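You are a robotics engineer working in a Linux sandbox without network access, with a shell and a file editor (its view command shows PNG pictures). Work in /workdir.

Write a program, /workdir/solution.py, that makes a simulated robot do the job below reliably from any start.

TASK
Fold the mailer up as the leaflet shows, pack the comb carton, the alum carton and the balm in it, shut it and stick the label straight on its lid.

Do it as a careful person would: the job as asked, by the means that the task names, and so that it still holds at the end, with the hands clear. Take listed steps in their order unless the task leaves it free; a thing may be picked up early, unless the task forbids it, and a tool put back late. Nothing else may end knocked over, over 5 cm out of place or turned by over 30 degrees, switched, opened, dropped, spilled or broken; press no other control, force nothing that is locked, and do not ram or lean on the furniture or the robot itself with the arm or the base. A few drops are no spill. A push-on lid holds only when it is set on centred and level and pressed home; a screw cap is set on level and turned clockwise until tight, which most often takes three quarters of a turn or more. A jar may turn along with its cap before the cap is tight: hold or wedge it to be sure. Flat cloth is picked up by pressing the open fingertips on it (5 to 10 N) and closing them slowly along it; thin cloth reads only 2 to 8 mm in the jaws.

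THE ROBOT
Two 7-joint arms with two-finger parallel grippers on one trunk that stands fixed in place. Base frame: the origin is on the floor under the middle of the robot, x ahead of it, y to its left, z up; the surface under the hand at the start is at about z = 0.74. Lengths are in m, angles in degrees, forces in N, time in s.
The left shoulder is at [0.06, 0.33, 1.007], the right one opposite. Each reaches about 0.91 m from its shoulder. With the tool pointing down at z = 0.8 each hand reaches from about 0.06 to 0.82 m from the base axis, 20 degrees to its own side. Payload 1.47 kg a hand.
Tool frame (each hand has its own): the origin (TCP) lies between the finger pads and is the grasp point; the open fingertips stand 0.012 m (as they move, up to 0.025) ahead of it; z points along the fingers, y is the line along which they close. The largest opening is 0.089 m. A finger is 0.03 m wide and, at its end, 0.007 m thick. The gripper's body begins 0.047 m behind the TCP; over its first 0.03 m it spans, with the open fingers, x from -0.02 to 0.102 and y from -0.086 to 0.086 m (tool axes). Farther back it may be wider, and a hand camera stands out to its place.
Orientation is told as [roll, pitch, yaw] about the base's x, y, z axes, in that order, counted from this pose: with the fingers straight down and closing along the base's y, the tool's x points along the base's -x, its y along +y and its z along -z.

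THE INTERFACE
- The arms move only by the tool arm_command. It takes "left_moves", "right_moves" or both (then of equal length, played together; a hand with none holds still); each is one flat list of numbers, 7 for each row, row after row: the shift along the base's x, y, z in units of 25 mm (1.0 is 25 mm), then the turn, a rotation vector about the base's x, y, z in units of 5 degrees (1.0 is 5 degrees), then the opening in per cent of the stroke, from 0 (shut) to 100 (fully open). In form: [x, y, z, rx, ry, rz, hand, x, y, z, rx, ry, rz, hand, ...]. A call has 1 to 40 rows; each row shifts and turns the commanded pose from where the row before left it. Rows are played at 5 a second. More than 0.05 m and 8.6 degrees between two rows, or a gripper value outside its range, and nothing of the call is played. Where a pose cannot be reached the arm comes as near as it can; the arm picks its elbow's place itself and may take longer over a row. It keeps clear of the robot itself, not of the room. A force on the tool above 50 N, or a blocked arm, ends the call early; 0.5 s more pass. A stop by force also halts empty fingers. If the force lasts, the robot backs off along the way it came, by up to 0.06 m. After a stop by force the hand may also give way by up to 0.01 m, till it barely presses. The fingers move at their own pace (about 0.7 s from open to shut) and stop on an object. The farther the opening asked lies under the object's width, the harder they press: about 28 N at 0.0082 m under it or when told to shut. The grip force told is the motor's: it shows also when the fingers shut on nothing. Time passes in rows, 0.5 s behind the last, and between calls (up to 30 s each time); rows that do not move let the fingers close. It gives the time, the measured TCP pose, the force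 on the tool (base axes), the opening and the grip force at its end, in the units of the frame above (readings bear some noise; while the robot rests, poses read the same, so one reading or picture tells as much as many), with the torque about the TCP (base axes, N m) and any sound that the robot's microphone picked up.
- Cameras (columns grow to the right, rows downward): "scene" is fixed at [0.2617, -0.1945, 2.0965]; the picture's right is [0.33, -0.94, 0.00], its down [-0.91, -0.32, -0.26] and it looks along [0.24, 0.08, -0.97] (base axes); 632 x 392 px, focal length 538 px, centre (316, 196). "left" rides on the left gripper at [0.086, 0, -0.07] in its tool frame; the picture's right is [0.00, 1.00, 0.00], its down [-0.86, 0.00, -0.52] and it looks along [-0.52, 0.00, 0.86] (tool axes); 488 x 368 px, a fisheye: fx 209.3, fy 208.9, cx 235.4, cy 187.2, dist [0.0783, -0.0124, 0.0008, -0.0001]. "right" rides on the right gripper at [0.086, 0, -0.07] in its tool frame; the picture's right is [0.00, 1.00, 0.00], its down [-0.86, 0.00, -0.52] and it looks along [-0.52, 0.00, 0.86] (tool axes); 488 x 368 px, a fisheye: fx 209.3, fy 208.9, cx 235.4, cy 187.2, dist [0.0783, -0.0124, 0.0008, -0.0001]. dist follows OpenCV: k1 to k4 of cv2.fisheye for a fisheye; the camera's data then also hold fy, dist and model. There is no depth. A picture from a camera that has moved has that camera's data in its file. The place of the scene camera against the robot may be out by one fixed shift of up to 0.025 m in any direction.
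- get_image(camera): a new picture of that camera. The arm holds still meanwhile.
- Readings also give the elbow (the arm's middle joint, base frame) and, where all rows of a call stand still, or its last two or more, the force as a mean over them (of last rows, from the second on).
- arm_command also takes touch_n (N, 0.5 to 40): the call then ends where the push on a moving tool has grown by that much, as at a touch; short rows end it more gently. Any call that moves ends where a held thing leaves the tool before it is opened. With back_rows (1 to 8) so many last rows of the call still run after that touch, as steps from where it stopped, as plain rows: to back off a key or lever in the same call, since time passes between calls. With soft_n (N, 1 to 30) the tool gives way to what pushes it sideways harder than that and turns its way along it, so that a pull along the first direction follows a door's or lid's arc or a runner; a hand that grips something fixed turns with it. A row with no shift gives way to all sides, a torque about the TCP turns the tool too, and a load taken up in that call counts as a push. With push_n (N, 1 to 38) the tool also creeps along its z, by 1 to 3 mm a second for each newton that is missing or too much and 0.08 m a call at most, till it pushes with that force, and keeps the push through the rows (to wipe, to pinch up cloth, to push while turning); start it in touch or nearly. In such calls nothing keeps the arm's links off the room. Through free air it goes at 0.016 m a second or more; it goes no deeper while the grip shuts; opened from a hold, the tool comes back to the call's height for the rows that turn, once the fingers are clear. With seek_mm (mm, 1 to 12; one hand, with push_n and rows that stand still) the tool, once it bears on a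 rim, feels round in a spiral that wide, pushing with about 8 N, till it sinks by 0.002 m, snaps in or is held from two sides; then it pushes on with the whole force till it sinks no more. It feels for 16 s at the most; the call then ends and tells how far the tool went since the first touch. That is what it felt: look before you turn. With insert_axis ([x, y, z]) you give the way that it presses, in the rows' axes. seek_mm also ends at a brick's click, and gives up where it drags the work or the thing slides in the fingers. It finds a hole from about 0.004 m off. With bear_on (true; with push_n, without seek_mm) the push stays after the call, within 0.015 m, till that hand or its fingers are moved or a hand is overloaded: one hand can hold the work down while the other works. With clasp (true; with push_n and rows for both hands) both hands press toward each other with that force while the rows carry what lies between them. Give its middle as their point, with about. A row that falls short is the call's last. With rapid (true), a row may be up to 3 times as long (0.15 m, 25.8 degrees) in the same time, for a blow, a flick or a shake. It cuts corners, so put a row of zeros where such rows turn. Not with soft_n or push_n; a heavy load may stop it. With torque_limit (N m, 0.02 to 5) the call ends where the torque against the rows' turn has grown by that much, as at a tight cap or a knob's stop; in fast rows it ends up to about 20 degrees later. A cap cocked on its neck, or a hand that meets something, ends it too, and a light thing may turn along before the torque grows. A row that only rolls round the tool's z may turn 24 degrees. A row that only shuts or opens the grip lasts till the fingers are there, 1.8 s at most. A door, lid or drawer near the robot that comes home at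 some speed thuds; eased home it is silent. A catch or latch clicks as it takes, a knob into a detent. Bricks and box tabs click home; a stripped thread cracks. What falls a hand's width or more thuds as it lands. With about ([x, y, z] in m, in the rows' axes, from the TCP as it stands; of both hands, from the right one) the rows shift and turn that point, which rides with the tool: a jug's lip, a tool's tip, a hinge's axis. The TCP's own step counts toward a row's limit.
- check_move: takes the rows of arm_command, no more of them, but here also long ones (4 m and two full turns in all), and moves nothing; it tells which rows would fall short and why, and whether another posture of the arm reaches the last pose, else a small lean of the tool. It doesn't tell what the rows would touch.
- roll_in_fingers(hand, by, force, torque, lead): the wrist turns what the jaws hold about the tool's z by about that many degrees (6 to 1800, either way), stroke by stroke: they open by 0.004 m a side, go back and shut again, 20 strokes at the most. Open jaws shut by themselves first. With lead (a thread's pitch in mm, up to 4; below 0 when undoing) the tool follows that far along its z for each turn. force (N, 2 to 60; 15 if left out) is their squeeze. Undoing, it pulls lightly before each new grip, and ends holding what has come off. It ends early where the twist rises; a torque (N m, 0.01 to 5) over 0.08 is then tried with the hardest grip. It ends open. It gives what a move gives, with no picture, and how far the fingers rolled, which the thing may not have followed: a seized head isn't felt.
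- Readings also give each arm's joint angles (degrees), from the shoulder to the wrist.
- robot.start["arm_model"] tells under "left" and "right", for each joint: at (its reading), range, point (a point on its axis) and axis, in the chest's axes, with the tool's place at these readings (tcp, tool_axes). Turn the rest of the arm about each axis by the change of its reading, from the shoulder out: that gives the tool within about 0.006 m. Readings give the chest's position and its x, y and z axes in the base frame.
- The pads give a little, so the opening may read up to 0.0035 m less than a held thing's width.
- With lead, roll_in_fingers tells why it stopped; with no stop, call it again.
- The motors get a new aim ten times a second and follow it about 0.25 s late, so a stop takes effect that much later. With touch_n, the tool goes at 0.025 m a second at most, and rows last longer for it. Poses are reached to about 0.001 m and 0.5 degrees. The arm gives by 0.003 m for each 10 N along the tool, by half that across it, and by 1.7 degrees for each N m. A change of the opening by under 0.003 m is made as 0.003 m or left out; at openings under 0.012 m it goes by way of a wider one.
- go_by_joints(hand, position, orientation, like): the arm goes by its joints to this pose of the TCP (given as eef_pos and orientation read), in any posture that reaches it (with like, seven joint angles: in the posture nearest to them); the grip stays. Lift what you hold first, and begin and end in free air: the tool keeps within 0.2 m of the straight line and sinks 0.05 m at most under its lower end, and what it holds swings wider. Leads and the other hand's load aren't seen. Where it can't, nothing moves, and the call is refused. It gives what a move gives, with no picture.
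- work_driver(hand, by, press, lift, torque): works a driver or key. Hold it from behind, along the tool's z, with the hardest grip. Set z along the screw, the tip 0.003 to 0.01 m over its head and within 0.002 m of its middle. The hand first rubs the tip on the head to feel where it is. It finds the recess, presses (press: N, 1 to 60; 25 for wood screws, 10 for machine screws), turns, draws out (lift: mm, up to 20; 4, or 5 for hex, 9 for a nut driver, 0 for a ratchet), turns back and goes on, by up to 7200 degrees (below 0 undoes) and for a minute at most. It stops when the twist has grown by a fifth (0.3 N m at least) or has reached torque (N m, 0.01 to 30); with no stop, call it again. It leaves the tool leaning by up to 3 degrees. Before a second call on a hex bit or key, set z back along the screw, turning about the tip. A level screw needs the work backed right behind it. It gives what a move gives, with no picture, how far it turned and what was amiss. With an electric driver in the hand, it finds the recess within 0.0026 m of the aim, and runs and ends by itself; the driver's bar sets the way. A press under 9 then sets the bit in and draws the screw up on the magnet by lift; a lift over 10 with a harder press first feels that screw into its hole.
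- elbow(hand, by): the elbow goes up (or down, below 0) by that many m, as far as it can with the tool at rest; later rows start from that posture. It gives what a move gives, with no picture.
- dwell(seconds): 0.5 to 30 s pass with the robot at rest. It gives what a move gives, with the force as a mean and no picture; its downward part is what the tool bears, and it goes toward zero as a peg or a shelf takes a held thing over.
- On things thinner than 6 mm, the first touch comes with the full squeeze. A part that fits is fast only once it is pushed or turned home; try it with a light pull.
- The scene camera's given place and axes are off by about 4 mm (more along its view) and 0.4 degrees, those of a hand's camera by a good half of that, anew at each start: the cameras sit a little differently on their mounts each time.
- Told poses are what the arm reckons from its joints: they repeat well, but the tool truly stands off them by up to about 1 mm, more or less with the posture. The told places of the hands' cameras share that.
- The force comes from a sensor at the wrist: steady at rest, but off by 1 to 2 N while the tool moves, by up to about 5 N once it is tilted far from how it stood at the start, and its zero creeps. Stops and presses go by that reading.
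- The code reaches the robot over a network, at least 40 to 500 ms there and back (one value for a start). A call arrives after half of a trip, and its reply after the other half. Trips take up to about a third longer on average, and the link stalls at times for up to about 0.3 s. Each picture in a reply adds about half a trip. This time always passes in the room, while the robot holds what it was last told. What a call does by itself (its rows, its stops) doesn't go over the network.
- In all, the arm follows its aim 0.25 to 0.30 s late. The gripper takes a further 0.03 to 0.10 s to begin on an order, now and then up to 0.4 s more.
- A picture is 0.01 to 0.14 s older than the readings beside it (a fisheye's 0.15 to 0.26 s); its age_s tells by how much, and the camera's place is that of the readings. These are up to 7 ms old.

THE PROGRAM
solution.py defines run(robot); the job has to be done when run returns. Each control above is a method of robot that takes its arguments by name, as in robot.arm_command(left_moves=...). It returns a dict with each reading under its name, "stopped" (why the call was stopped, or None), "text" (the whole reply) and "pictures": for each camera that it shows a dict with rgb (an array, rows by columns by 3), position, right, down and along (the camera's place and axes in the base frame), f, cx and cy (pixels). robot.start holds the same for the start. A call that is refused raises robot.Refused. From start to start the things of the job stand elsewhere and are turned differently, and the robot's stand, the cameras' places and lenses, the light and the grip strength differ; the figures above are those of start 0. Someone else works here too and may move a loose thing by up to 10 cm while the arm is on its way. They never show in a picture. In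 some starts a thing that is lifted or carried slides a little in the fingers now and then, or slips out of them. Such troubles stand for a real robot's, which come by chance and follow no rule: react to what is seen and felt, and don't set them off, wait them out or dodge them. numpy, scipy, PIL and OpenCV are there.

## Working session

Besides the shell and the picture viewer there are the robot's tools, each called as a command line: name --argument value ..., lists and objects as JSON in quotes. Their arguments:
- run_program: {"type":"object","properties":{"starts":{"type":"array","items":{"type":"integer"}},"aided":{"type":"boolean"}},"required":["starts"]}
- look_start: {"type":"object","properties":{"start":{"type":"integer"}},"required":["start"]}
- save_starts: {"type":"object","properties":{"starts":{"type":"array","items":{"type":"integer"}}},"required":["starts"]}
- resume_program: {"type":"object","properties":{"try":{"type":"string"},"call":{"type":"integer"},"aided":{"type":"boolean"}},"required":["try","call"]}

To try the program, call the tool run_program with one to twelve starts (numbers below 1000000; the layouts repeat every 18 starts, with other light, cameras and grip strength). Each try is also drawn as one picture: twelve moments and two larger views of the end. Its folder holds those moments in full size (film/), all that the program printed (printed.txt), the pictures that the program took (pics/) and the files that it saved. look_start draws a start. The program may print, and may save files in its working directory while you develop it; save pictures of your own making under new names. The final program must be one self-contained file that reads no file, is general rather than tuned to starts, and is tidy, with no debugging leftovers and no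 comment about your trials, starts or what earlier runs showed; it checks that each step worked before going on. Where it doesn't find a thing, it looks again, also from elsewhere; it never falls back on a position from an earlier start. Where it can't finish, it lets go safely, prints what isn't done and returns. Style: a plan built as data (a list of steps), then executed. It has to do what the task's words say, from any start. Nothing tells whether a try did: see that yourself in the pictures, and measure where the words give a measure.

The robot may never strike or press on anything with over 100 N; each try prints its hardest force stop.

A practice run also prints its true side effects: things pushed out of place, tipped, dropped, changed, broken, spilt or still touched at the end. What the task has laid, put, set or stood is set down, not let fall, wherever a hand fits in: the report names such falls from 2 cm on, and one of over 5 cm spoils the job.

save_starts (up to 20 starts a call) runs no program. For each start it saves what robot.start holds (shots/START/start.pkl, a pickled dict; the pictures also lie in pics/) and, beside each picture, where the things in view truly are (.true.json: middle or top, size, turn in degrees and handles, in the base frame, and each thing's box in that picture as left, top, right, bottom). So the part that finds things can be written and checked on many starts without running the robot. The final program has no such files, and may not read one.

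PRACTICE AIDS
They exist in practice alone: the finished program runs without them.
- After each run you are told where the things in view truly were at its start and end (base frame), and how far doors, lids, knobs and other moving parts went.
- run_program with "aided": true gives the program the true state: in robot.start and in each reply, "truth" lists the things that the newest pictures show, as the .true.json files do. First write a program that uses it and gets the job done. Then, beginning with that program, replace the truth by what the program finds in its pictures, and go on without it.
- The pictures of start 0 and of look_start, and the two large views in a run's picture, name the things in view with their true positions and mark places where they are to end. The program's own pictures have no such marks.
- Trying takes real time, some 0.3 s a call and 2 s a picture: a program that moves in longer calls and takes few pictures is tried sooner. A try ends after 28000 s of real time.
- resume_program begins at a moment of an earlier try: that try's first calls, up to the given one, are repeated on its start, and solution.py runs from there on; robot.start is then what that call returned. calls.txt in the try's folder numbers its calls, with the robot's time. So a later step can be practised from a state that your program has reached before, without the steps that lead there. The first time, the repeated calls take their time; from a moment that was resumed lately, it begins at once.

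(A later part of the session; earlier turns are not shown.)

```bash
cd /workdir/dev; cat src/p4_motion.py src/p5_job.py
```

```text
# ---------------------------------------------------------------- motion

FULL_OPENING = 88.8
WRIST = 247.0    # from the tool centre point back to the wrist


def row(start, end):
    """The row of arm_command that leads from one pose to the next."""
    shift, spin = between(start, end)
    return [*shift / 25, *spin / 5, min(100, 100 * end.w / FULL_OPENING)]


class Rig:
    """The robot's two arms, and the latest of each of its readings."""

    def __init__(self, robot):
        self.robot, self.reply = robot, robot.start

    def call(self, control, **arguments):
        try:
            self.reply = {**self.reply, **getattr(self.robot, control)(**arguments)}
        except self.robot.Refused as refusal:
            raise Trouble(f"{control} was refused: {refusal}") from refusal

    def move(self, paths, step=40.0, turn=8.0, **options):
        """Take each hand through its list of poses in straight rows, and see that they arrive."""
        waypoints = [[hand.aim for hand in paths]]
        for goals in zip(*paths.values()):
            legs = [(aim, goal, between(aim, goal)) for aim, goal in zip(waypoints[-1], goals)]
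            count = max(1, *(int(np.ceil(max(np.linalg.norm(shift) / step,
                                             np.linalg.norm(spin) / turn)))
                             for _, _, (shift, spin) in legs))
            waypoints += [[Pose(aim.p + part * shift, turned(part * spin) @ aim.R, goal.w)
                           for aim, goal, (shift, spin) in legs]
                          for part in np.arange(1, count + 1) / count]
        del waypoints[0]
        while waypoints:
            del waypoints[:self.play(dict(zip(paths, zip(*waypoints[:40]))), options)]

    def play(self, paths, options):
        """Play one row for each pose; tell how many of them are done with."""
        self.call("arm_command", **options, **{
            f"{hand.name}_moves": np.ravel([row(*leg) for leg in zip((hand.aim, *path), path)]).tolist()
            for hand, path in paths.items()})
        stop, pushing = self.reply["stopped"], "push_n" in options
        astray = any(hand.strayed_from(path[-1]) for hand, path in paths.items())
        for hand, path in paths.items():
            hand.aim = path[-1]
            if pushing or "now the measured" in self.reply["text"]:
                hand.resync()
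        if stop and "left the tool" in stop and not any(hand.carries for hand in paths):
            return int(re.search(r"row (\d+)", stop)[1])
        need(not stop, stop)
        need(pushing or not astray, "a hand fell short of its pose")
        return len(path)


class Hand:
    def __init__(self, rig, side):
        self.rig, self.side, self.name = rig, side, "left" if side == LEFT else "right"
        self.shoulder = np.array([60.0, -330.0 * side, 1007.0])
        self.aim = self.pose            # the pose last asked for
        self.zero = np.zeros(3)         # the force reading in free air
        self.holds = None               # how it keeps the mailer in place: "press" or "grip"
        self.carries = None             # the good or the label in its fingers

    def reading(self, name):
        return np.array(self.rig.reply[f"{self.name}_{name}"], float)

    @property
    def pose(self):
        R = Rotation.from_euler("xyz", self.reading("orientation"), degrees=True).as_matrix()
        opening = min(FULL_OPENING, 1000 * self.reading("opening"))
        return Pose(1000 * self.reading("eef_pos"), R @ DOWN, opening)

    @property
    def force(self):
        return self.reading("contact_force") - self.zero

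    def tips(self, spot=(0, 0, 0)):
        p, R, w = self.pose
        return p + R @ (np.asarray(spot) + fingers_ahead(w) * Z)

    def resync(self):
        self.aim = self.pose.opened(self.aim.w)

    def strayed_from(self, pose):
        shift, spin = between(self.pose, pose)
        return np.linalg.norm(shift) > 10 or np.linalg.norm(spin) > 4

    def go(self, *poses, **options):
        self.rig.move({self: poses}, **options)

    def shift(self, shift, **options):
        self.go(self.aim.plus(shift), **options)

    def withdraw(self, distance):
        self.shift(-distance * self.aim.R[:, 2])

    def grip(self, w):
        self.go(self.aim.opened(w))

    def push(self, force, direction, *poses, **options):
        """Push with this force, at rest or on the way through the poses."""
        self.go(*(poses or [self.aim] * 7), insert_axis=list(map(float, direction)),
                push_n=float(np.clip(force - self.zero @ direction, 1, 38)), **options)

    def ease_off(self, shift):
        """Leave a push, during which the arm's true aim has crept on."""
        goal, third = self.aim.plus(shift), row(self.aim, self.aim.plus(shift / 3))
        self.rig.call("arm_command", **{f"{self.name}_moves": np.tile(third, 3).tolist()})
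        self.resync()
        if np.linalg.norm(self.aim.p - goal.p) > 3:
            self.go(goal)

    def lean_and_twist(self, pose):
        """The tool's lean from upright, and the bearing of its camera as the wrist can reach it."""
        back = -pose.R[:, 2]
        lean = unit(np.cross(Z, back)) * np.degrees(np.arccos(np.clip(back[2], -1, 1)))
        arm = bearing(pose.p + WRIST * back - self.shoulder)
        return lean, arm + wrap(bearing(turned(-lean) @ pose.R[:, 0]) - arm)

    def crossing(self, goal, height):
        """Poses that rise to this height and lead over the goal, within the wrist's range."""
        first, last = (pose.plus(Z * max(0, TABLE + height - pose.p[2])) for pose in (self.aim, goal))
        (lean0, twist0), (lean1, twist1) = map(self.lean_and_twist, (first, last))
        return [first] + [
            Pose(first.p + part * (last.p - first.p),
                 turned(lean0 + part * (lean1 - lean0))
                 @ tool(Z, heading(twist0 + part * (twist1 - twist0))), goal.w)
            for part in np.linspace(0, 1, int(abs(twist1 - twist0) / 30) + 2)[1:]]

    def fly(self, goal, height):
        """Go to a pose in free air by way of this height, with the elbow up."""
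        self.go(*self.crossing(goal, height))
        arm = unit(self.aim.p - WRIST * self.aim.R[:, 2] - self.shoulder)
        elbow, level = 1000 * self.reading("elbow") - self.shoulder, unit(np.cross(Z, arm))
        if abs(elbow @ level) > 0.27 * (elbow @ np.cross(arm, level)):
            self.rig.call("elbow", hand=self.name, by=0.3)
        self.resync()
        self.go(goal)
        self.zero = self.reading("contact_force")

    def go_home(self):
        """Go by the joints to a posture with the elbow up and the camera ahead."""
        s = self.side
        self.rig.call("go_by_joints", hand=self.name, position=[0.46, -0.29 * s, 1.03],
                      orientation=[0, 0, 180], like=[10 * s, -15, 0, 115, 0, 80, 10 * s])
        self.resync()
        self.grip(0)


# ---------------------------------------------------------------- the workplace

SQUARE = -90.0    # the mailer's yaw when its front wall faces the robot


class Job:
    """The hands, the cameras and all that has been seen so far."""

    def __init__(self, robot):
        self.rig = Rig(robot)
        self.hands = {side: Hand(self.rig, side) for side in SIDES}
        self.cameras = {hand.name: Camera(robot.start["pictures"][hand.name]["rgb"])
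                        for hand in self.hands.values()}
        self.mailer = {}      # its state, as last seen
        self.folds = {}       # the angles that its creased panels are expected at
        self.room = None
        self.goods = {}       # the frame of each good on the table
        self.feeder = None    # the frame of the label on its feeder
        self.packed = []
        self.views = []

    @property
    def place(self):
        return np.array([self.mailer[name] for name in ("x", "y", "yaw")])

    @property
    def box(self):
        return Frame(*self.place)

    def photograph(self, *sides):
        self.rig.call("dwell", seconds=0.5)
        self.views = []
        for side in sides or SIDES:
            name = self.hands[side].name
            self.rig.call("get_image", camera=name)
            self.views.append(View(self.rig.reply["pictures"][name], self.cameras[name]))
        return self.views

    def expect(self, folds):
        self.folds.update(folds)
        self.mailer.update(folds)

    def look(self, *unsure):
        """Find the mailer's place and folds anew; the unsure panels may be at any angle."""
        views = self.photograph()
        slack = {"x": 4, "y": 4, "yaw": 2, "lid": 2, **{name: 4 for name in self.folds}}

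        def merit(candidate):
            confirmed, denied = agreement(MAILER, candidate, views)
            return confirmed - 2 * denied

        for radius, turn, step in ((0, 0, 0), (24, 8, 3), (120, 30, 8), (240, 180, 14)):
            state = {**self.mailer, **self.folds}
            if radius:
                state = search(MAILER, state, views, radius, turn, step)
            for name in unsure:
                angles = sorted(range(-25, 116, 5), key=lambda a: abs(a - state.get(name, 0)))
                state[name] = max(angles, key=lambda angle: merit({**state, name: angle}))
                slack[name] = 5
            state, _ = fit(MAILER, state, views, slack)
            confirmed, denied = agreement(MAILER, state, views)
            if confirmed > 30 + 4 * denied:
                self.mailer = state
                self.folds.update({name: state[name] for name in unsure})
                return
        raise Trouble("the mailer does not look as expected")

    def fly(self, side, pose):
        """Take a hand over everything on the table to a pose given in the base frame."""
        top = MAILER.points(self.mailer)[:, 2].max() - TABLE
        self.let_go(side)
        self.hands[side].fly(pose, max(top, FEEDER_TOP) + 50)

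    def stand_off(self, *sides):
        """Lift hands clear of the mailer, to where their cameras see it."""
        for s in sides:
            spot = (max(self.mailer["x"] - 20, 400), self.mailer["y"] - 190 * s, TABLE + 240)
            pose = tips_at(spot, leaning(15, -s * Y, -s * Y))
            if self.hands[s].strayed_from(pose):
                self.fly(s, pose)

    def let_go(self, side):
        hand = self.hands[side]
        if hand.holds == "press":
            hand.ease_off((10 + fingers_ahead(0) - fingers_ahead(hand.aim.w)) * Z)
            hand.grip(0)
        elif hand.holds == "grip":
            hand.grip(40)
        if hand.holds:
            hand.holds = None
            hand.withdraw(80)

    def press_down(self, s, u, v, w, force, look=True):
        """Pin the mailer to the table with the fingertips of hand s."""
        hand, R = self.hands[s], leaning(12, s * X, s * X)

        def above(z, opening=0):
            return self.box(tips_at((u, v, CARD + z), R, opening, (15, 0, 0)))

        self.fly(s, above(85))
        if look:
            self.look()
        hand.go(above(85), above(9))
        hand.go(above(6, w), above(1.5, w))
        hand.holds = "press"
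        hand.push(force, -Z, bear_on=True)
        need(hand.force[2] > force / 2, "the fingers found nothing to press on")

    def grip_front_wall(self, s, u):
        """Hold the mailer by its front wall with hand s, its floor lightly on the table."""
        hand = self.hands[s]
        if hand.holds == "grip":
            return

        def at(v, z, w):
            return self.box(tips_at((s * u, v - FLOOR_V, z), leaning(15, s * X, s * X), w))

        self.fly(s, at(-6, 85, 44))
        self.look("front")
        hand.go(at(-6, 75, 44), at(-6, 30, 44))
        hand.go(at(0, 30, 14))
        hand.holds = "grip"
        hand.grip(0)
        need(1 < hand.pose.w < 5, "the fingers missed the front wall")
        hand.push(4, -Z)
        self.expect({"front": 90})
        self.look()

    def press_side_wall(self, s):
        """Pin the box to the table by the top of a side wall."""
        hand = self.hands[s]
        if hand.holds == "press":
            return

        def above(z):
            return self.box(tips_at((s * 84.7, -20, WALL_TOP + z),
                                    leaning(22, s * X, s * X), 16, (-6, 0, 0)))

        self.fly(s, above(50).plus(self.box.R @ (s * 30, -20, 0)))
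        self.look()
        hand.go(above(12))
        hand.go(above(4))
        hand.holds = "press"
        hand.push(18, -Z, bear_on=True)
        need(hand.force[2] > 9, "the fingers found no wall to press on")
        self.look()
```

```bash
cd /workdir/dev; cat src/p6_prepare.py src/p7_fold.py
```

```text
# ---------------------------------------------------------------- getting ready

class Station(NamedTuple):
    """What a stage of the work asks of the mailer's place, in the mailer's frame."""
    best_x: float
    room: list       # the outline that tall things must stay out of
    footing: list    # spots that need the table under them


FLOOR_CORNERS = [(u, v) for u in (-83, 83) for v in (-40, 40)]
FOR_BACK_WALL = Station(440, [(-225, -48), (-120, -112), (120, -112), (225, -48), (225, 48),
                              (135, 110), (190, 170), (190, 285), (-70, 285), (-225, 48)],
                        FLOOR_CORNERS)
FOR_FRONT_WALL = Station(480, [(-225, -48), (-120, -112), (0, -190), (130, -190), (225, -48),
                               (225, 48), (130, 150), (-130, 150), (-225, 48)],
                         FLOOR_CORNERS + [(32, -128)])
FOR_THE_REST = Station(465, [(-225, -48), (-170, -110), (170, -110), (250, -70), (250, 95),
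                             (130, 200), (-130, 170), (-225, 48)], FLOOR_CORNERS)
STATIONS = (FOR_BACK_WALL, FOR_FRONT_WALL, FOR_THE_REST)
STEER_U = 186.0          # where the jaws straddle a flat inner wall to steer the mailer
STEER_OPENING = 82.0     # a little wider than that wall, which is not to be squeezed


def at_places(places, spots):
    """Where spots of the mailer's frame lie for each (x, y, yaw) of the mailer."""
    x, y, yaw = np.moveaxis(np.asarray(places, float)[..., None], -2, 0)
    u, v = np.asarray(spots, float).T[:2]
    return np.stack([x + cos(yaw) * u - sin(yaw) * v, y + sin(yaw) * u + cos(yaw) * v], -1)


def drawback(room, station, places, margin):
    """How ill the places suit a station."""
    outline = np.linspace(station.room, np.roll(station.room, 1, 0), 12).reshape(-1, 2)
    cramped = margin - room.grid.at(room.clear, at_places(places, outline)).min(-1)
    overhang = margin - room.grid.at(room.inside, at_places(places, station.footing)).min(-1)
    x, y, yaw = np.transpose(places)
    return (10 * (cramped.clip(0) + overhang.clip(0) + (abs(wrap(yaw - SQUARE)) - 2).clip(0))
            + np.hypot(x - station.best_x, 0.6 * y))


def best_place(room, station):
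    places = np.array([(x, y, SQUARE) for x in range(280, 600, 5) for y in range(-60, 220, 5)])
    return places[drawback(room, station, places, 14).argmin()]


def routes_between(start, goal):
    """Series of places that lead from one to the other by way of various detours."""
    routes, turn = [], wrap(goal[2] - start[2])
    for turn in [turn, turn - 360 * np.sign(turn)][:1 + (abs(turn) > 140)]:
        end = np.array([*goal[:2], start[2] + turn])
        for shift in 20 * (np.indices((11, 11)).reshape(2, -1).T - 5):
            via = (start + end)[:2] / 2 + shift
            for parts in ((0.5, 0.5), (0, 1)):
                stops = [start, *([*via, start[2] + part * turn] for part in parts), end]
                routes.append(np.vstack([np.linspace(*leg, 8) for leg in zip(stops, stops[1:])]))
    return np.array(routes)


def plan_steering(job, goal):
    """The side to steer by, where that hand's camera points (along u), and the route."""
    room, routes, plans = job.room, routes_between(job.place, goal), []
    steps = np.diff(routes, axis=1)
    rightward = steps[..., 0] * cos(routes[:, 1:, 2]) + steps[..., 1] * sin(routes[:, 1:, 2])

    def lack(margin, distances, spots):
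        return (margin - room.grid.at(distances, at_places(routes, spots)).min(-1)).clip(0).sum(-1)

    rim = job.box.local(MAILER.points(job.mailer))[::12]
    common = (np.linalg.norm(steps, axis=2).sum(1)
              + 10 * (lack(18, room.clear, rim) + lack(70, room.inside, [(0, 0)])))
    for s, hand in job.hands.items():
        arms = at_places(routes, [(s * STEER_U, 0)])[:, :, 0] - hand.shoulder[:2]
        stretch = (abs(np.linalg.norm(arms, axis=2) - 470) - 200).clip(0).sum(1)
        for camera in SIDES:
            twist = abs(wrap(routes[..., 2] + 90 * (1 - camera) - bearing(arms.T).T))
            body = [(s * STEER_U + camera * x, y) for x, y in ((0, 86), (0, -86), (-25, 0), (105, 0))]
            cost = (common + 3 * (s * rightward).clip(0).sum(1) + 20 * (camera != s)
                    + 20 * (stretch + (twist - 150).clip(0).sum(1) + lack(15, room.clear, body))
                    + 20 * lack(15, room.inside, [(s * STEER_U, v) for v in (-45, 45)]))
            plans.append((cost.min(), s, camera, routes[cost.argmin()]))
    return min(plans, key=lambda plan: plan[0])[1:]


def survey(job):
    """Find everything, and calibrate the hand cameras on the flat mailer."""
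    for hand in job.hands.values():
        hand.go_home()
    wide = job.photograph()
    job.mailer = search(MAILER, dict(x=440, y=40, yaw=SQUARE), wide, 280, 180, 14)
    close = []
    for s, hand in job.hands.items():
        middle = np.array([np.clip(job.mailer["x"], 420, 500), job.mailer["y"], TABLE])
        for twist, out in ((85, 20), (0, 60), (-110, 70)):
            toward = heading(s * twist)
            job.fly(s, tips_at(middle + (0, -s * out, 200), leaning(8, toward, toward)))
            close += job.photograph(s)
        job.stand_off(s)
    close += job.photograph()
    job.mailer, _ = fit(MAILER, job.mailer, close, dict(x=20, y=20, yaw=10))
    job.mailer, _ = fit(MAILER, job.mailer, close, dict(x=20, y=20, yaw=10),
                        list(job.cameras.values()), reaches=(6, 4, 3, 2, 2))
    for view in close:
        confirmed, denied = agreement(MAILER, job.mailer, [view])
        need(confirmed > 10 * denied, "the mailer was not seen lying flat and still")
    job.feeder = find_label(wide[1:], 460, -330, 240) or seek_label(job)
    job.room = Room(wide + close, job.mailer, job.feeder)
    for good in GOODS:
        job.goods[good] = find_good(good, wide + close, job.room) or seek(job, good)


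def seek_label(job):
    """Look for the label from several places above the table."""
    for x, y, twist in ((420, -300, -60), (560, -330, 0), (360, -330, 100), (450, -150, 90)):
        job.fly(RIGHT, tips_at((x, y, TABLE + 260), tool(Z, heading(twist))))
        frame = find_label(job.photograph(RIGHT), x, y, 240)
        if frame:
            return frame
    raise Trouble("the label is nowhere to be seen")


def steer(job, s, camera, route):
    """Slide the mailer along the route, the jaws of hand s loosely astride its flat side."""
    hand, start = job.hands[s], job.box

    def astride(z, w):
        return job.box(tips_at((s * STEER_U, 0, z), tool(Z, camera * X), w))

    job.stand_off(-s)
    job.fly(s, astride(70, FULL_OPENING))
    job.look()
    need(np.linalg.norm(job.box.origin - start.origin) < 15, "the mailer has been moved")
    hand.go(astride(10, FULL_OPENING))
    hand.go(astride(1.5, FULL_OPENING), step=5)
    hand.go(*[astride(1.5, STEER_OPENING)] * 2)
    hand.push(3, -Z)
    for places in (route, route[-1:], route[-1:]):
        grasp = job.box.relative(hand.aim)
        hand.push(3, -Z, *(Frame(*place)(grasp) for place in places), step=10, turn=2.5)
        job.mailer.update(x=route[-1][0], y=route[-1][1], yaw=wrap(route[-1][2]))
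        job.look()
        tr('steered', _r(job.box.local(hand.tips()), 1))
        miss = job.place - route[-1]
        if np.linalg.norm(miss[:2]) < 4 and abs(wrap(miss[2])) < 1.5:
            break
    hand.grip(FULL_OPENING)
    hand.ease_off(10 * Z)
    hand.shift(60 * Z)


def bring_to(job, station):
    """Make sure that the mailer lies where the next stage has room."""
    goal = best_place(job.room, station)
    for tolerance in (12, 20, 30, 40, 50):
        if drawback(job.room, station, job.place, 8) < drawback(job.room, station, goal, 8) + tolerance:
            return
        s, camera, route = plan_steering(job, goal)
        clear_the_way(job, route)
        steer(job, s, camera, route)
        job.look()
    raise Trouble("the mailer does not follow the fingers")


def clear_the_way(job, route):
    """Set aside the goods that lie where the mailer and the fingers will pass."""
    room, grid = job.room, job.room.grid
    areas = [*at_places(route, job.box.local(MAILER.points(job.mailer))[::6]),
             *(at_places(best_place(room, station), station.room) for station in STATIONS)]
    aside = grid.depth(~np.any([grid.hull(area) for area in areas], 0))
    for good in GOODS:
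        frame = job.goods[good]
        ends = frame.point([((good.length - good.width) / 2 * s, 0, 0) for s in SIDES])
        if grid.at(aside, ends).min() > good.width / 2 + 8:
            continue
        margin = np.min([aside - 20, room.clear - 110, room.inside - 25] + [
            np.linalg.norm(grid.xy - job.goods[other].origin[:2], axis=2) - other.length / 2 - 35
            for other in GOODS if other != good], 0) - good.length / 2
        reach = np.linalg.norm(grid.xy - job.hands[LEFT].shoulder[:2], axis=2)
        cost = (np.linalg.norm(grid.xy - frame.origin[:2], axis=2)
                + 20 * ((-margin).clip(0) + (abs(reach - 440) - 130).clip(0)))
        shift = np.array([*(grid.xy.reshape(-1, 2)[cost.argmin()] - frame.origin[:2]), 0])
        set_aside(job, good, frame.origin + shift)


# ---------------------------------------------------------------- folding the tray
#
# Card springs back by almost half of its fold, so each panel is bent well past upright.

def trace(job, hand, pose_at, angles, **options):
    """Take a hand through the poses, given in the mailer's frame, for these fold angles."""
    box = job.box
    hand.go(*(box(pose_at(angle)) for angle in angles), **options)


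def start_back_wall(job):
    """Bend the lid up a little by the friction of a pad against the cut edge of its wing."""
    hand, crease = job.hands[RIGHT], Crease((0, FLOOR_V, CARD / 2), Y)
    spot, out = np.array([90, 180.6, 0]), heading(70.3)
    R = leaning(3, out, np.cross(out, Z))
    pad = (0, 25 * np.sign(R[:, 1] @ out), 0)
    beside = tips_at(spot + 8 * out + 2 * Z, R, 50, pad)
    if job.mailer.get("back", 0) > 9:
        return
    job.press_down(LEFT, -25, -2, 0, 25)
    job.fly(RIGHT, job.box(beside.plus(45 * Z)))
    job.look()
    box, angles = job.box, (0, 10, 25, 42, 60)
    hand.go(box(beside))
    hand.push(6, -Z)
    for _ in range(4):
        hand.push(10, box.R @ -out)
        if hand.force @ box.R @ out > 7.5 and (box.local(hand.tips(pad)) - spot) @ out < 2:
            break
    for a, b in zip(angles, angles[1:]):
        rise = box.R @ (crease.swing(b, spot) - crease.swing(a, spot))
        hand.push(8, box.R @ rot(crease.axis, (a + b) / 2) @ -out, hand.aim.plus(rise), step=4)
    hand.ease_off(box.R @ (35 * out - 5 * Z))
    hand.shift(30 * Z)
    job.look("back")
    need(job.mailer["back"] > 9, "the back wall stayed flat")


def fold_back_wall(job):
    hand, crease = job.hands[RIGHT], Crease((50, FLOOR_V, CARD / 2), Y)

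    def behind_lid(angle):
        spot = crease.at(angle, ramp(angle, (90, 168), (125, 110)),
                         ramp(angle, (0, 30), (40, 26), (88, 1.5)))
        return tips_at(spot, leaning(38, X, Y), 0, (-15, ramp(angle, (90, -7), (105, 7)), 0))

    first = np.clip(job.mailer["back"] - 6, 14, 30)
    job.fly(RIGHT, job.box(behind_lid(first).plus(55 * X)))
    if job.mailer["back"] < 34:
        if job.hands[LEFT].holds is None:
            job.press_down(LEFT, -25, -2, 0, 25)
        trace(job, hand, behind_lid, [*span(first, 76), 76, *span(76, 30, 10)])
        job.expect({"back": 37})
    job.press_down(LEFT, -190, 0, 52, 25)
    job.look()
    trace(job, hand, behind_lid, [*span(30, 143), 143, *span(143, 55, 10)])
    hand.shift(job.box.R @ (65, 0, 20))
    job.expect({"back": 66})
    job.stand_off(RIGHT)
    job.look("back")
    need(job.mailer["back"] > 57, "the back wall sprang back")


def start_front_wall(job):
    """Tip the mailer back by its lid, get a finger under the front wall and scoop that up."""
    hand, holder = job.hands[RIGHT], job.hands[LEFT]
    front, back = Crease((32, -FLOOR_V, CARD / 2), -Y), Crease((-30, FLOOR_V, CARD / 2), Y)

    def scooping(spot, w=26):
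        return tips_at(spot, leaning(ramp(spot[2], (30, 45), (55, 32)), -Y, X), w, (0, w / 2, 0))

    def on_lid(angle):
        R = leaning(12, -X, -X)
        return tips_at(back.at(angle, 185, -CARD / 2), R, 0, leading_corner(R, 0, -back.inward(angle)))

    if job.mailer.get("front", 0) > 30:
        return
    job.stand_off(*SIDES)
    job.look("back", "front")
    upright = job.mailer["back"]
    job.fly(RIGHT, job.box(scooping((32, -124, 7), 50)))
    job.fly(LEFT, job.box(on_lid(upright + 8)))
    trace(job, holder, on_lid, span(upright + 8, upright - 12, 2))
    pk('tipped')
    hand.go(job.box(scooping((32, -88, 7), 50)), step=8)
    trace(job, holder, on_lid, span(upright - 12, upright + 8, 2))
    job.press_down(LEFT, -35, 8, 0, 25, look=False)
    job.expect({"front": 15})
    job.look("front")
    need(job.mailer["front"] > 8, "the finger did not get under the front wall")
    trace(job, hand, lambda angle: scooping(front.at(angle, ramp(angle, (20, 47), (60, 57)))),
          [*span(15, 105, 10), 105, *span(105, 60, 15)])
    hand.shift(job.box.R @ (0, -65, 0))
    job.expect({"front": 55})
    job.stand_off(RIGHT)
    job.look("front")
    need(job.mailer["front"] > 30, "the front wall stayed flat")


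def fold_front_wall(job):
    hand, crease = job.hands[RIGHT], Crease((32, -FLOOR_V, CARD / 2), -Y)

    def shoving(angle):
        lean = ramp(angle, (30, 52), (45, 50), (90, 22), (140, 8))
        R = tool((0.2, -sin(lean), cos(lean)), X)
        return tips_at(crease.at(angle, 57.5), R, 0, leading_corner(R, 0, crease.inward(angle)))

    job.press_down(LEFT, -160, 0, 64, 25)
    first = job.mailer["front"] - 12
    job.fly(RIGHT, job.box(shoving(first).plus((0, -30, 10))))
    job.look()
    trace(job, hand, shoving, [*span(first, 155), 155, *span(155, 70, 10)])
    hand.shift(job.box.R @ (0, -15, 70))
    job.expect({"front": 76, ("front ear", LEFT): -20, ("front ear", RIGHT): -20})
    job.stand_off(RIGHT)
    job.look("front")
    need(job.mailer["front"] > 66, "the front wall sprang back")


def sweep_ear(job, s, ear, behind_ear, away, last):
    """Turn an ear in with the flat of the shut fingers, coming from its outer face."""
    hand = job.hands[s]
    job.fly(s, job.box(behind_ear(-25).plus((s * 54, away, 50))))
    job.look()
    hand.go(job.box(behind_ear(-25).plus((s * 4, away, 0))))
    trace(job, hand, behind_ear, [*span(-25, last, 10), last, *span(last, last / 2, 15)])
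    hand.shift(job.box.R @ (s * 40, 0, 60))
    job.expect({ear: 82})
    job.look(ear)
    need(job.mailer[ear] > 58, "the ear sprang back")


def fold_back_ear(job, s):
    wall = Crease((s * 80, FLOOR_V, CARD / 2), Y)

    def behind_ear(angle):
        lean = ramp(angle, (0, job.mailer["back"] - 2), (30, 63))
        height = ramp(angle, (-20, 34), (30, 26), (90, 17), (140, 16), (170, 17))
        crease = Crease(wall.at(lean, height, 0), s * X, wall.inward(lean))
        return blade(slanted(s, 38, ramp(angle, (40, 0), (90, 12)), -s * X),
                     crease.at(angle, ramp(angle, (90, 29), (150, 25))), crease.inward(angle))

    job.stand_off(s)
    job.press_down(-s, -s * 35, 6, 36, 20)    # the spread knuckles keep both walls from following
    job.look("back", "front")
    sweep_ear(job, s, ("back ear", s), behind_ear, 10, 160)


def fold_front_ear(job, s):
    crease = Crease((s * 80, -FLOOR_V, 27), s * X, Y)

    def behind_ear(angle):
        return blade(slanted(s, 35, 0, -s * X), crease.at(angle, 29), crease.inward(angle))

    job.grip_front_wall(-s, 52)
    sweep_ear(job, s, ("front ear", s), behind_ear, -10, 172)


def rolling(s, angle):
    """The hand's pose while the inner wall points at this angle: 0 flat, 90 up, 270 home."""
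    lean = ramp(angle, (120, 40), (180, 20), (215, 10), (240, 0))
    R = rot(Y, s * lean) @ tool((0, -ramp(angle, (60, 0), (140, 0.2)), 1), Y)
    outer = np.sign(R[0, 1]) * s
    if angle <= 90:
        slack = max(0, 35 * np.tan(np.radians(40 - angle)))
        spot = Crease((s * 83.2, -15, CARD / 2), s * X).at(angle, 100, CARD / 2 + slack)
        return tips_at(spot, R, 0, (0, -7 * outer, 0))
    spot = Crease((s * 79.7, -15, 67), s * X).at(angle, ramp(angle, (90, 34.5), (150, 47)), 5)
    w = ramp(angle, (90, 0), (140, 48))
    if angle >= 180:
        w = (ramp(angle, (225, 84.7), (245, 88)) - s * spot[0]) / cos(lean)
    spot += Z * ramp(angle, (245, 0), (262, 6), (270, 6), (275, 3))
    spot -= R[:, 2] * ramp(angle, (60, 0), (140, 3))
    return tips_at(spot, R, w, (0, -outer * (w / 2 + ramp(angle, (150, 7), (170, 0))), 0))


def roll_side(job, s):
    """Raise a side wall over the ears, roll its inner half down and lock its tab."""
    hand, holder = job.hands[s], job.hands[-s]
    first_side = ("outer", -s) not in job.folds
    pivot, tilt, first, grip_u = (218, 11, 35, 52) if first_side else (85, 22, 52, 38)
    job.stand_off(s)
    job.grip_front_wall(-s, grip_u)

    # The holder tilts the mailer, so that the other hand gets under the flat side.
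    edge, R = Crease((-s * pivot, 0, 0), s * X), rolling(s, 0).R
    end = edge.swing(tilt, np.array([s * 219, -15, 0]))

    def under(out, up):
        return job.box(tips_at(end + (s * out, 0, up), R, 0, (0, -7 * s * np.sign(R[0, 1]), 0)))

    def tilted(angle):
        p, R, w = job.box.relative(level)
        return Pose(edge.swing(angle, p), rot(edge.axis, angle) @ R, w)

    level = holder.aim
    job.fly(s, under(40, 10))
    trace(job, holder, tilted, span(0, tilt))
    hand.go(under(20, -40), under(-12, -42))
    job.rig.move({hand: [job.box(rolling(s, first))], holder: [level]}, step=8)
    for a, b in ((first, 140), (140, 245), (245, 275)):
        trace(job, hand, lambda angle: rolling(s, angle), [*span(a, b, 8 if b < 250 else 3), b])
    hand.grip(0)
    pinched = hand.pose.w
    hand.grip(30)
    hand.shift(45 * Z)
    upright = tool((0, -0.1, 1), Y)
    hand.go(*(job.box(tips_at((s * 80, -10, z), upright)) for z in (85, 72)))
    hand.push(10, -Z)
    hand.ease_off(40 * Z)
    job.expect({("outer", s): 89.5, ("top", s): 86, ("inner", s): 94})
    job.stand_off(s)
    job.look(("outer", s))
    need(pinched < 17 and job.mailer["outer", s] > 82, "the side wall did not lock")


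def stand_back_wall(job):
    hand, crease = job.hands[RIGHT], Crease((50, FLOOR_V, CARD / 2), Y)

    def behind_lid(angle):
        spot = crease.at(angle, 170, CARD / 2 + 25 * cos(angle))
        return tips_at(spot, slanted(RIGHT, 38, 0, Y), 0, (-15, 0, 0))

    job.stand_off(RIGHT)
    job.grip_front_wall(LEFT, 38)
    first = job.mailer["back"] - 6
    job.fly(RIGHT, job.box(behind_lid(first).plus(70 * X)))
    trace(job, hand, behind_lid, [*span(first, 96), 96, *span(96, 70)])
    hand.shift(job.box.R @ (90, 0, 0))
    job.expect({"back": 90})
    job.stand_off(*SIDES)
    job.look("back")
    need(job.mailer["back"] > 85, "the back wall sprang back")
```

```bash
cd /workdir/dev; cat src/p8_pack.py src/p9_close.py src/pz_plan.py; cat wrap.py; cat mk
```

```text
# ---------------------------------------------------------------- packing

CARRY_HEIGHT = 42.0    # of the fingertips, for a good on its way over the table


def pick_up(job, good, lean):
    """Take a good by its long sides with the left hand, which leans toward its camera."""
    hand = job.hands[LEFT]

    def grasp(frame, z, w):
        def strain(toward):
            arm = frame.origin + WRIST * sin(lean) * toward - hand.shoulder
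            twist = abs(wrap(bearing(toward) - bearing(arm)))
            return abs(np.linalg.norm(arm[:2]) - 430) + 0.3 * twist + 5 * max(0, twist - 140)

        turns = range(0, 360, 30 if good.length == good.width else 180)
        toward = min((heading(frame.yaw + turn) for turn in turns), key=strain)
        return tips_at(frame.origin + z * Z, leaning(lean, toward, toward), w)

    for _ in range(4):
        expected = job.goods[good]
        job.fly(LEFT, grasp(expected, 70, good.width + 22))
        seen = job.goods[good] = find_good(good, job.photograph(LEFT), job.room) or seek(job, good)
        if np.linalg.norm(seen.origin - expected.origin) < 20:
            break
    else:
        raise Trouble(f"the {good.name} does not lie still")
    hand.go(*hand.crossing(grasp(seen, 40, good.width + 22), 0))
    hand.go(grasp(seen, GOOD_HEIGHT / 2, good.width + 22))
    hand.go(grasp(seen, GOOD_HEIGHT / 2, good.width + 2))
    hand.grip(good.width - 9)
    need(abs(hand.pose.w - good.width + 1.5) < 4, f"the fingers missed the {good.name}")
    hand.carries = good
    hand.shift((CARRY_HEIGHT - GOOD_HEIGHT / 2) * Z)


def seek(job, good):
    """Look for a good from several places above the table."""
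    for x, y, twist in ((460, 330, 0), (430, 300, -110), (560, 150, 60), (400, 430, 90)):
        job.fly(LEFT, tips_at((x, y, TABLE + 250), tool(Z, heading(twist))))
        frame = find_good(good, job.photograph(), job.room)
        if frame:
            return frame
    raise Trouble(f"the {good.name} is nowhere to be seen")


def set_aside(job, good, spot):
    hand = job.hands[LEFT]
    pick_up(job, good, 12)
    start = job.goods[good]
    hand.shift(spot - start.origin, step=25)
    hand.shift((GOOD_HEIGHT / 2 - CARRY_HEIGHT + 0.5) * Z, step=12)
    hand.carries = None
    hand.grip(good.width + 22)
    hand.shift(70 * Z)
    job.goods[good] = find_good(good, job.photograph(LEFT), job.room) or seek(job, good)


def pack(job, good):
    """Set a good down in the box: the comb on its floor, the others on the comb."""
    hand, lengthwise = job.hands[LEFT], good == COMB
    if good in job.packed:
        return
    if lengthwise:
        job.press_side_wall(RIGHT)    # the hand's knuckles will lean on the lid
    else:
        job.stand_off(RIGHT)
    pick_up(job, good, 0 if lengthwise else 15)
    R, (u, v, z) = tool(Z, -X) if lengthwise else leaning(15, -Y, -Y), good.place

    def at(*point):
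        return job.box(tips_at(point, R, good.width)).opened(hand.aim.w)

    beside = job.box.local(hand.aim.p)
    hand.shift(job.box.R @ (min(0, -260 - beside[0]), 0, 0))
    hand.go(*hand.crossing(at(-260, -40, CARRY_HEIGHT), 0), at(-260, -40, 60), at(-170, -40, 90))
    job.look()
    way_in = [(u, -35 if lengthwise else -15, 90), (u, v, 84), (u, v + 3 * lengthwise, 60),
              (u, v + 3 * lengthwise, z)]
    hand.go(*(at(*point) for point in way_in), hand_rest := at(*way_in[-1]), step=18)
    hand.carries = None
    hand.go(hand_rest.opened(good.width + 5))
    hand.go(*(at(*point) for point in way_in[::-1]), step=20)
    job.packed.append(good)
    frame = find_good(good, job.photograph(LEFT), job.room, z - 4)


# ---------------------------------------------------------------- shutting and labelling

def crease_flap(job):
    """Grip the flap from the left and roll the wrist about its crease."""
    hand, crease = job.hands[LEFT], Crease((-54, FLOOR_V, 150.1), Z, -Y)

    def on_flap(angle, w=0.0, out=0.0):
        return tips_at(crease.at(angle, 40, 0) - out * X, tool(-X, -crease.along(angle)), w)

    job.stand_off(LEFT)
    job.press_side_wall(RIGHT)
    aside = job.box(tips_at((-200, 0, 230), leaning(30, -X, -X), 40))
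    job.fly(LEFT, aside)
    hand.go(job.box(on_flap(0, 40, 96)), job.box(on_flap(0, 40)))
    hand.grip(0)
    need(1 < hand.pose.w < 5, "the fingers missed the flap")
    trace(job, hand, on_flap, [*span(0, 128, 8), 128, *span(128, 70, 8)])
    hand.grip(40)
    hand.go(job.box(on_flap(70, 40, 96)), aside.opened(0))
    job.expect({"flap": 66})
    job.look("flap")
    need(job.mailer["flap"] > 50, "the flap sprang back")


def crease_wing(job, s):
    """Sweep a wing forward, then pinch it flat against the lid."""
    hand, R = job.hands[s], slanted(s, 38, 0, -s * X)
    crease = Crease((s * 72.2, FLOOR_V, 106), s * X, -Y)

    def behind_wing(angle):
        if angle <= 60:
            return blade(R, crease.at(angle, 38) - 4 * Z, crease.inward(angle))
        spot = crease.at(angle, ramp(angle, (60, 40), (110, 36), (150, 30)))
        finger = ramp(angle, (60, 7), (100, 0))
        w = max(0, ramp(angle, (150, 48), (180, 45)) - spot[1] - finger)
        return tips_at(spot, R, w, (15, -np.sign(R[1, 1]) * (w / 2 + finger), 0))

    job.stand_off(s)
    job.press_side_wall(-s)
    job.fly(s, job.box(behind_wing(-20).plus((s * 70, 8, 30))))
    job.look()
    hand.go(job.box(behind_wing(-20).plus(8 * Y)))
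    trace(job, hand, behind_wing, [*span(-20, 60, 10), 60, 61, 61, *span(61, 175, 8), 175])
    hand.grip(0)
    trace(job, hand, behind_wing, span(170, 66, 12))
    hand.shift(job.box.R @ (s * 70, 0, 30))
    job.expect({("wing", s): 100})
    job.look(("wing", s))
    need(job.mailer["wing", s] > 80, "the wing sprang back")


def shut_lid(job):
    """Bring the lid down between the open fingers, the front one keeping the flap bent in."""
    hand, lid = job.hands[RIGHT], Crease((10, 42, 65.5), Z, -Y)

    def astride(angle, bend=124):
        flap = Crease(lid.at(angle, 83.5, 0), lid.along(angle), lid.inward(angle))
        lean, normal = ramp(angle, (0, -18), (58, 18)), lid.inward(angle)
        across, w = np.array([0, cos(lean), sin(lean)]), 36 + ramp(bend, (90, 12), (122, 0))
        reach = 38 if bend <= 110 else min(
            40, (lid.at(angle, 0) - flap.at(bend, 0) - 36 * across) @ normal / (flap.along(bend) @ normal))
        return tips_at(flap.at(bend, reach) + across * w / 2, leaning(lean, -Y, X), w)

    def on_lid(angle):
        lean = ramp(angle, (60, 18), (80, 0))
        return tips_at(lid.at(angle, 42) - 33 * np.array([0, cos(lean), sin(lean)]),
                       leaning(lean, -Y, X), 66)

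    job.stand_off(RIGHT)
    job.press_side_wall(LEFT)
    job.fly(RIGHT, job.box(astride(0, 60).plus(25 * Z)))
    job.look()
    trace(job, hand, lambda bend: astride(0, bend), [*span(60, 124), 124])
    trace(job, hand, astride, [*span(0, 59, 3), 59])
    trace(job, hand, on_lid, [60, 61, 61, *span(61, 90, 3), 90])
    hand.shift(25 * Z, step=5)
    hand.go(job.box(tips_at((0, -25, 90), tool(Z, X))))
    dab(job, hand, (0, -25), tool(Z, X), 10)
    job.expect({"lid": 91, "flap": 88})
    job.stand_off(*SIDES)
    job.look("lid")
    need(job.mailer["lid"] > 86, "the lid sprang open")


def dab(job, hand, spot, R, force):
    """Press once on the lid with the shut fingers."""
    hand.go(*(job.box(tips_at((*spot, LID_TOP + z), R)) for z in (16, 5)), step=12)
    hand.push(force, -Z)
    hand.ease_off(18 * Z)


def pinching(tilt, swing=0.0):
    """Tool axes for holding the label by its right end, one finger above and one below."""
    return rot(Z, -swing) @ leaning(90 - tilt, X, -Y)


def take_label(job):
    """Pinch the label's overhang and draw it off the feeder."""
    hand = job.hands[RIGHT]

    def at(u, z, tilt):
        return job.feeder(tips_at((u, -18, z), pinching(tilt), 22))

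    job.fly(RIGHT, at(110, 140, 60))
    job.feeder = find_label(job.photograph(RIGHT), *job.feeder.origin[:2], 110)
    need(job.feeder, "the label is not in sight")
    hand.go(at(60, 83, 20), at(48, 78, 20))
    hand.go(at(25, 76.5, 20), step=10)
    hand.grip(0)
    hand.go(hand.aim.plus(job.feeder.R @ (0, -15, 5)), step=3)
    hand.go(hand.aim.plus(job.feeder.R @ (0, -25, 10)), step=5)
    hand.shift(50 * Z)


def stick_label(job):
    """Lay the label's far end on the lid, press it there, let go and press the rest."""
    hand, presser, R = job.hands[RIGHT], job.hands[LEFT], leaning(11, -X, -Y)
    take_label(job)

    def at(u, z):
        return job.box(tips_at((u, -18, LID_TOP + z), pinching(25)))

    job.fly(RIGHT, at(44, 60))
    job.fly(LEFT, job.box(tips_at((-30, -20, 190), leaning(30, -X, -Y))))
    job.look()
    hand.go(at(36, 38), at(36, 38), step=10)
    hand.go(at(36, 32), at(40.5, 22), at(43.5, 11.5), step=3)
    presser.go(job.box(tips_at((-2, 0, 90), R)))
    presser.go(job.box(tips_at((-2, 0, LID_TOP + 5), R)), step=6)
    presser.push(6, -Z, bear_on=True)
    hand.go(*[hand.aim.plus(2 * Z).opened(6)] * 3)
    hand.shift(job.box.R @ (30, 0, 2), step=3)
    hand.shift(job.box.R @ (60, 0, 50))
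    presser.ease_off(18 * Z)
    job.stand_off(RIGHT)
    for spot in ((20, 0), (36, 0), (50, 8), (50, -8), (-12, 0)):
        dab(job, presser, spot, tool(Z, -Y), 6)
    job.stand_off(LEFT)
    job.look()


# ---------------------------------------------------------------- the plan

class Step(NamedTuple):
    aim: str
    action: Callable
    arguments: tuple = ()


PLAN = [
    Step("find the mailer, the goods and the label", survey),
    Step("lay the mailer square to the robot", bring_to, (FOR_BACK_WALL,)),
    Step("start the back wall's crease", start_back_wall),
    Step("fold the back wall up", fold_back_wall),
    Step("make room for the front wall", bring_to, (FOR_FRONT_WALL,)),
    Step("start the front wall's crease", start_front_wall),
    Step("fold the front wall up", fold_front_wall),
    Step("make room for the sides", bring_to, (FOR_THE_REST,)),
    Step("turn the right back ear in", fold_back_ear, (RIGHT,)),
    Step("turn the right front ear in", fold_front_ear, (RIGHT,)),
    Step("turn the left back ear in", fold_back_ear, (LEFT,)),
    Step("turn the left front ear in", fold_front_ear, (LEFT,)),
    Step("roll and lock the left side", roll_side, (LEFT,)),
    Step("roll and lock the right side", roll_side, (RIGHT,)),
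    Step("stand the back wall upright", stand_back_wall),
    Step("pack the comb carton", pack, (COMB,)),
    Step("pack the alum carton", pack, (ALUM,)),
    Step("pack the balm", pack, (BALM,)),
    Step("crease the tuck flap", crease_flap),
    Step("turn the left wing in", crease_wing, (LEFT,)),
    Step("turn the right wing in", crease_wing, (RIGHT,)),
    Step("shut the lid", shut_lid),
    Step("stick the label on the lid", stick_label),
]
ATTEMPTS = 4


def get_clear(job):
    """Let go of everything, gently, and lift both hands."""
    for s, hand in job.hands.items():
        if not hand.holds:
            hand.withdraw(60)
    job.stand_off(*SIDES)


def carry_out(job, step):
    for _ in range(ATTEMPTS):
        try:
            step.action(job, *step.arguments)
            return True
        except Trouble as trouble:
            print(f"Trying to {step.aim}: {trouble}.")
            get_clear(job)
    return False


def run(robot):
    job = Job(robot)
    for index, step in enumerate(PLAN):
        if not carry_out(job, step):
            print("Not done: " + "; ".join(left.aim for left in PLAN[index:]) + ".")
            return
    print("The mailer is folded, packed, shut and labelled.")


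# ======== dev wrapper
import pickle as _pk, base64 as _b64, traceback as _tb, time as _time, sys as _sys
_LOG=open('log.txt','w')
def log(*a): _LOG.write(' '.join(map(str,a))+'\n'); _LOG.flush()
print=lambda *a:log('PRINT',*a)
def _r(v,n=0): return str(np.round(np.asarray(v,float),n).tolist() if n else np.round(np.asarray(v,float)).astype(int).tolist()).replace(' ','')
_N={'front':('fw','mailer front wall'),'back':('bw','mailer back wall'),'lid':('l','mailer lid'),'flap':('tf','mailer tuck flap')}
for _s,_w in ((-1,'left'),(1,'right')):
    for _k,_a,_n in (('front ear','fe','front ear'),('back ear','be','back ear'),('wing','lw','lid wing'),('outer','ow','outer wall'),('top','wt','wall top'),('inner','iw','inner wall')): _N[_k,_s]=(_w[0]+_a,f'mailer {_w} {_n}')
class _Spy:
    def __init__(s,r,n): s._r=r; s.n=n; s.T={}; s.at={}; s.Refused=r.Refused; s.start=r.start; s.take(r.start); s.last=r.start
    def take(s,r):
        for t in r.get('truth',[]): s.T[t['name']]=t; s.at[t['name']]=s.n
    def __getattr__(s,k):
        f=getattr(s._r,k)
        def g(**kw):
            s.n+=1; r=f(**kw); s.take(r); s.last={**s.last,**r}
            if r.get('heard'): log('   heard',r['heard'],'at',s.n)
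            if r.get('stopped'): log('   stop',s.n,r['stopped'][:90])
            return r
        return g
def _say(job):
    r=SPY.last
    for h in job.hands.values(): log('    ',h.name[0],_r(h.pose.p),_r(r[h.name+'_orientation']),'F',_r(h.force),'w',round(h.pose.w,1),'q',_r(r[h.name+'_joint angles']))
    log('    ',[l[:230] for l in r['text'].split('\n') if l.strip() and not l.startswith(('left_','right_','time','chest','left j','right j','stopped'))])
def _cmp(job,tag='',full=False,est=None):
    m=SPY.T.get('mailer'); e=est or job.mailer
    if not m: return log(' ',SPY.n,tag,_r([e['x'],e['y'],e['yaw']]))
    d=np.array([e['x']-m['centre'][0]*1000,e['y']-m['centre'][1]*1000,wrap(e['yaw']-m['yaw'])]); o=[]
    for k,(a,n) in _N.items():
        if n in SPY.T and SPY.at[n]>=SPY.n-2:
            t=SPY.T[n]['now']
            if abs(t-e.get(k,0))>(4 if k in('front','back','lid') else 10) or abs(t-_SH.get(k,0))>(6 if not full else 2): o.append(f"{a}={t:.0f}/{e.get(k,0):.0f}"); _SH[k]=t
    if o or full or np.abs(d[:2]).max()>1.6 or abs(d[2])>1.1 or m['tilt']>1: log(' ',SPY.n,tag,_r([e['x'],e['y'],e['yaw']]),'err',_r(d,1),*o,*([f"tilt{m['tilt']}"] if m['tilt']>1 else []))
    _ERR.append(np.abs(d))
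_SH={}; _ERR=[]
def _dump(job):
    d={k:v for k,v in job.__dict__.items() if k in('mailer','folds','cameras','room','feeder')}; d['packed']=[g.name for g in job.packed]
    d=dict(d,cameras={k:c.__dict__ for k,c in job.cameras.items()},room=job.room and {k:(v.clip(0,255).astype(np.uint8)) for k,v in job.room.__dict__.items() if k!='grid'},feeder=job.feeder and job.feeder.__dict__,
           goods={g.name:f and f.__dict__ for g,f in job.goods.items()},hands={s:dict(holds=h.holds,carries=None,zero=h.zero,aim=tuple(h.aim)) for s,h in job.hands.items()})
    return d
def _new(c,d): o=c.__new__(c); o.__dict__.update(d); return o
def _load(job,d):
    d=dict(d); H=d.pop('hands'); G=d.pop('goods'); job.__dict__.update(d)
    job.cameras={k:_new(Camera,v) for k,v in d['cameras'].items()}; job.room=_new(Room,{**{k:v.astype(float) for k,v in d['room'].items()},'grid':Grid(550,0,450,750,4)}); job.feeder=d['feeder'] and _new(Frame,d['feeder'])
    job.goods={g:G[g.name] and _new(Frame,G[g.name]) for g in GOODS if g.name in G}
    job.packed=[g for g in GOODS if g.name in d['packed']]
    for s,h in job.hands.items(): h.__dict__.update(H[s]); h.aim=Pose(*h.aim)
_look=Job.look
def _look2(job,*a,**k):
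    before=dict(mailer=dict(job.mailer),folds=dict(job.folds),args=a,cameras={k:c.__dict__ for k,c in job.cameras.items()})
    try: return _look(job,*a,**k)
    finally:
        _LOOKS.append(dict(before,n=SPY.n,after=dict(job.mailer),T={k:v for k,v in SPY.T.items() if SPY.at[k]>=SPY.n-1},eyes=[v.told_eye for v in job.views]))
        c,d=agreement(MAILER,job.mailer,job.views); _cmp(job,f'look {c}/{d}',c<60 or d>c/8)
Job.look=_look2; _LOOKS=[]
_need=need
def need(c,m):
    if not c: log('  NEED',SPY.n,m,'<',*[f'{f.name}:{(f.line or "")[:0]}{f.lineno}' for f in _tb.extract_stack()[-5:-1]]); _say(JOB)
    _need(c,m)
def _trace(name,after):
    f=globals()[name]
    def g(*a,**k): r=f(*a,**k); after(r,*a); return r
    globals()[name]=g
def _ferr(f,n,k):
    t=SPY.T.get(n)
    return None if f is None else _r([*(f.origin[:2]-np.array(t['centre'][:2])*1000),(f.yaw-t['yaw']+k/2)%k-k/2]) if t else _r([*f.origin[:2],f.yaw])
_trace('find_good',lambda r,g,*a:log('  found',g.name[:4],_ferr(r,g.name,180 if g!=BALM else 1)) if VERB or r is None else 0)
_trace('find_label',lambda r,*a:log('  found label',_ferr(r,'label',360)))
_trace('set_aside',lambda r,job,g,spot:log('  aside',g.name,_r(spot[:2])))
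_trace('steer',lambda r,job,s,c,route:log('  steer',s,c,'to',_r(route[-1]),'via',_r(route[len(route)//3]),'got',_r([job.mailer[k] for k in('x','y','yaw')])))
def tr(tag,*extra): _cmp(JOB,tag+' '+' '.join(map(str,extra))+' '+' '.join(h.name[0].upper()+_r(JOB.box.R.T@h.force) for h in JOB.hands.values() if np.linalg.norm(h.force)>2.5),True)
def pk(tag,*extra): SPY.get_image(camera='scene'); m=SPY.T['mailer']; tr(tag,*extra,'T',_r([m['centre'][0]*1000,m['centre'][1]*1000,m['yaw']],1))
def run(robot):
    global SPY,JOB
    SPY=_Spy(robot,OFFSET); states={}
    if STATE:
        import zlib
        job=JOB=Job.__new__(Job); job.rig=Rig(SPY); job.hands={s:Hand(job.rig,s) for s in SIDES}; job.views=[]; _load(job,_pk.loads(zlib.decompress(_b64.b64decode(STATE))))
    else: job=JOB=Job(SPY)
    try:
        for i,step in list(enumerate(PLAN))[FIRST:LAST]:
            states[i]=(SPY.n,_dump(job)); n0=SPY.n
            if VERB: log('==',i,step.aim,'@',SPY.n)
            ok=carry_out(job,step); _cmp(job,f'<{i} {step.action.__name__} @{n0}',True)
            if i==0: log('  mounts',*[_r(c.mount,2) for c in job.cameras.values()],'stations',*[_r(best_place(job.room,s)[:2]) for s in STATIONS])
            if not ok: log('FAILED',i,step.aim); break
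        else: states[i+1]=(SPY.n,_dump(job)); log('END',SPY.n,'t',round(SPY.last['time']),'max err',_r(np.max(_ERR,0),1) if _ERR else '')
    except Exception: log(_tb.format_exc()[-900:])
    _pk.dump(dict(states=states,looks=_LOOKS),open('dev.pkl','wb'))
#!/usr/bin/env python
"""mk final | mk [run=NNN first=i] [last=j] [tries=n] [verb=1]"""
import sys,glob,pickle,zlib,base64,py_compile
src=''.join(open(f).read() for f in sorted(glob.glob('/workdir/dev/src/p*.py')))
if sys.argv[1:]!=['final']:
    o=dict(a.split('=') for a in sys.argv[1:]); first=int(o.get('first',0)); n=0; st=None
    if 'run' in o:
        d=glob.glob(f'/workdir/runs/{o["run"]}*')[0]; n,S=pickle.load(open(glob.glob(d+'/**/dev.pkl',recursive=True)[0],'rb'))['states'][first]; st=base64.b64encode(zlib.compress(pickle.dumps(S))).decode()
        print('resume',d.split('/')[-1],n)
    src+=f'\nOFFSET={n}; FIRST={first}; LAST={o.get("last")}; VERB={o.get("verb",0)}; STATE={st!r}\n'+(f'ATTEMPTS={o["tries"]}\n' if 'tries' in o else '')+open('/workdir/dev/wrap.py').read()
    if 'exp' in o: src+='\n'+open('/workdir/dev/'+o['exp']).read()
open('/workdir/solution.py','w').write(src); py_compile.compile('/workdir/solution.py',doraise=True)
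```

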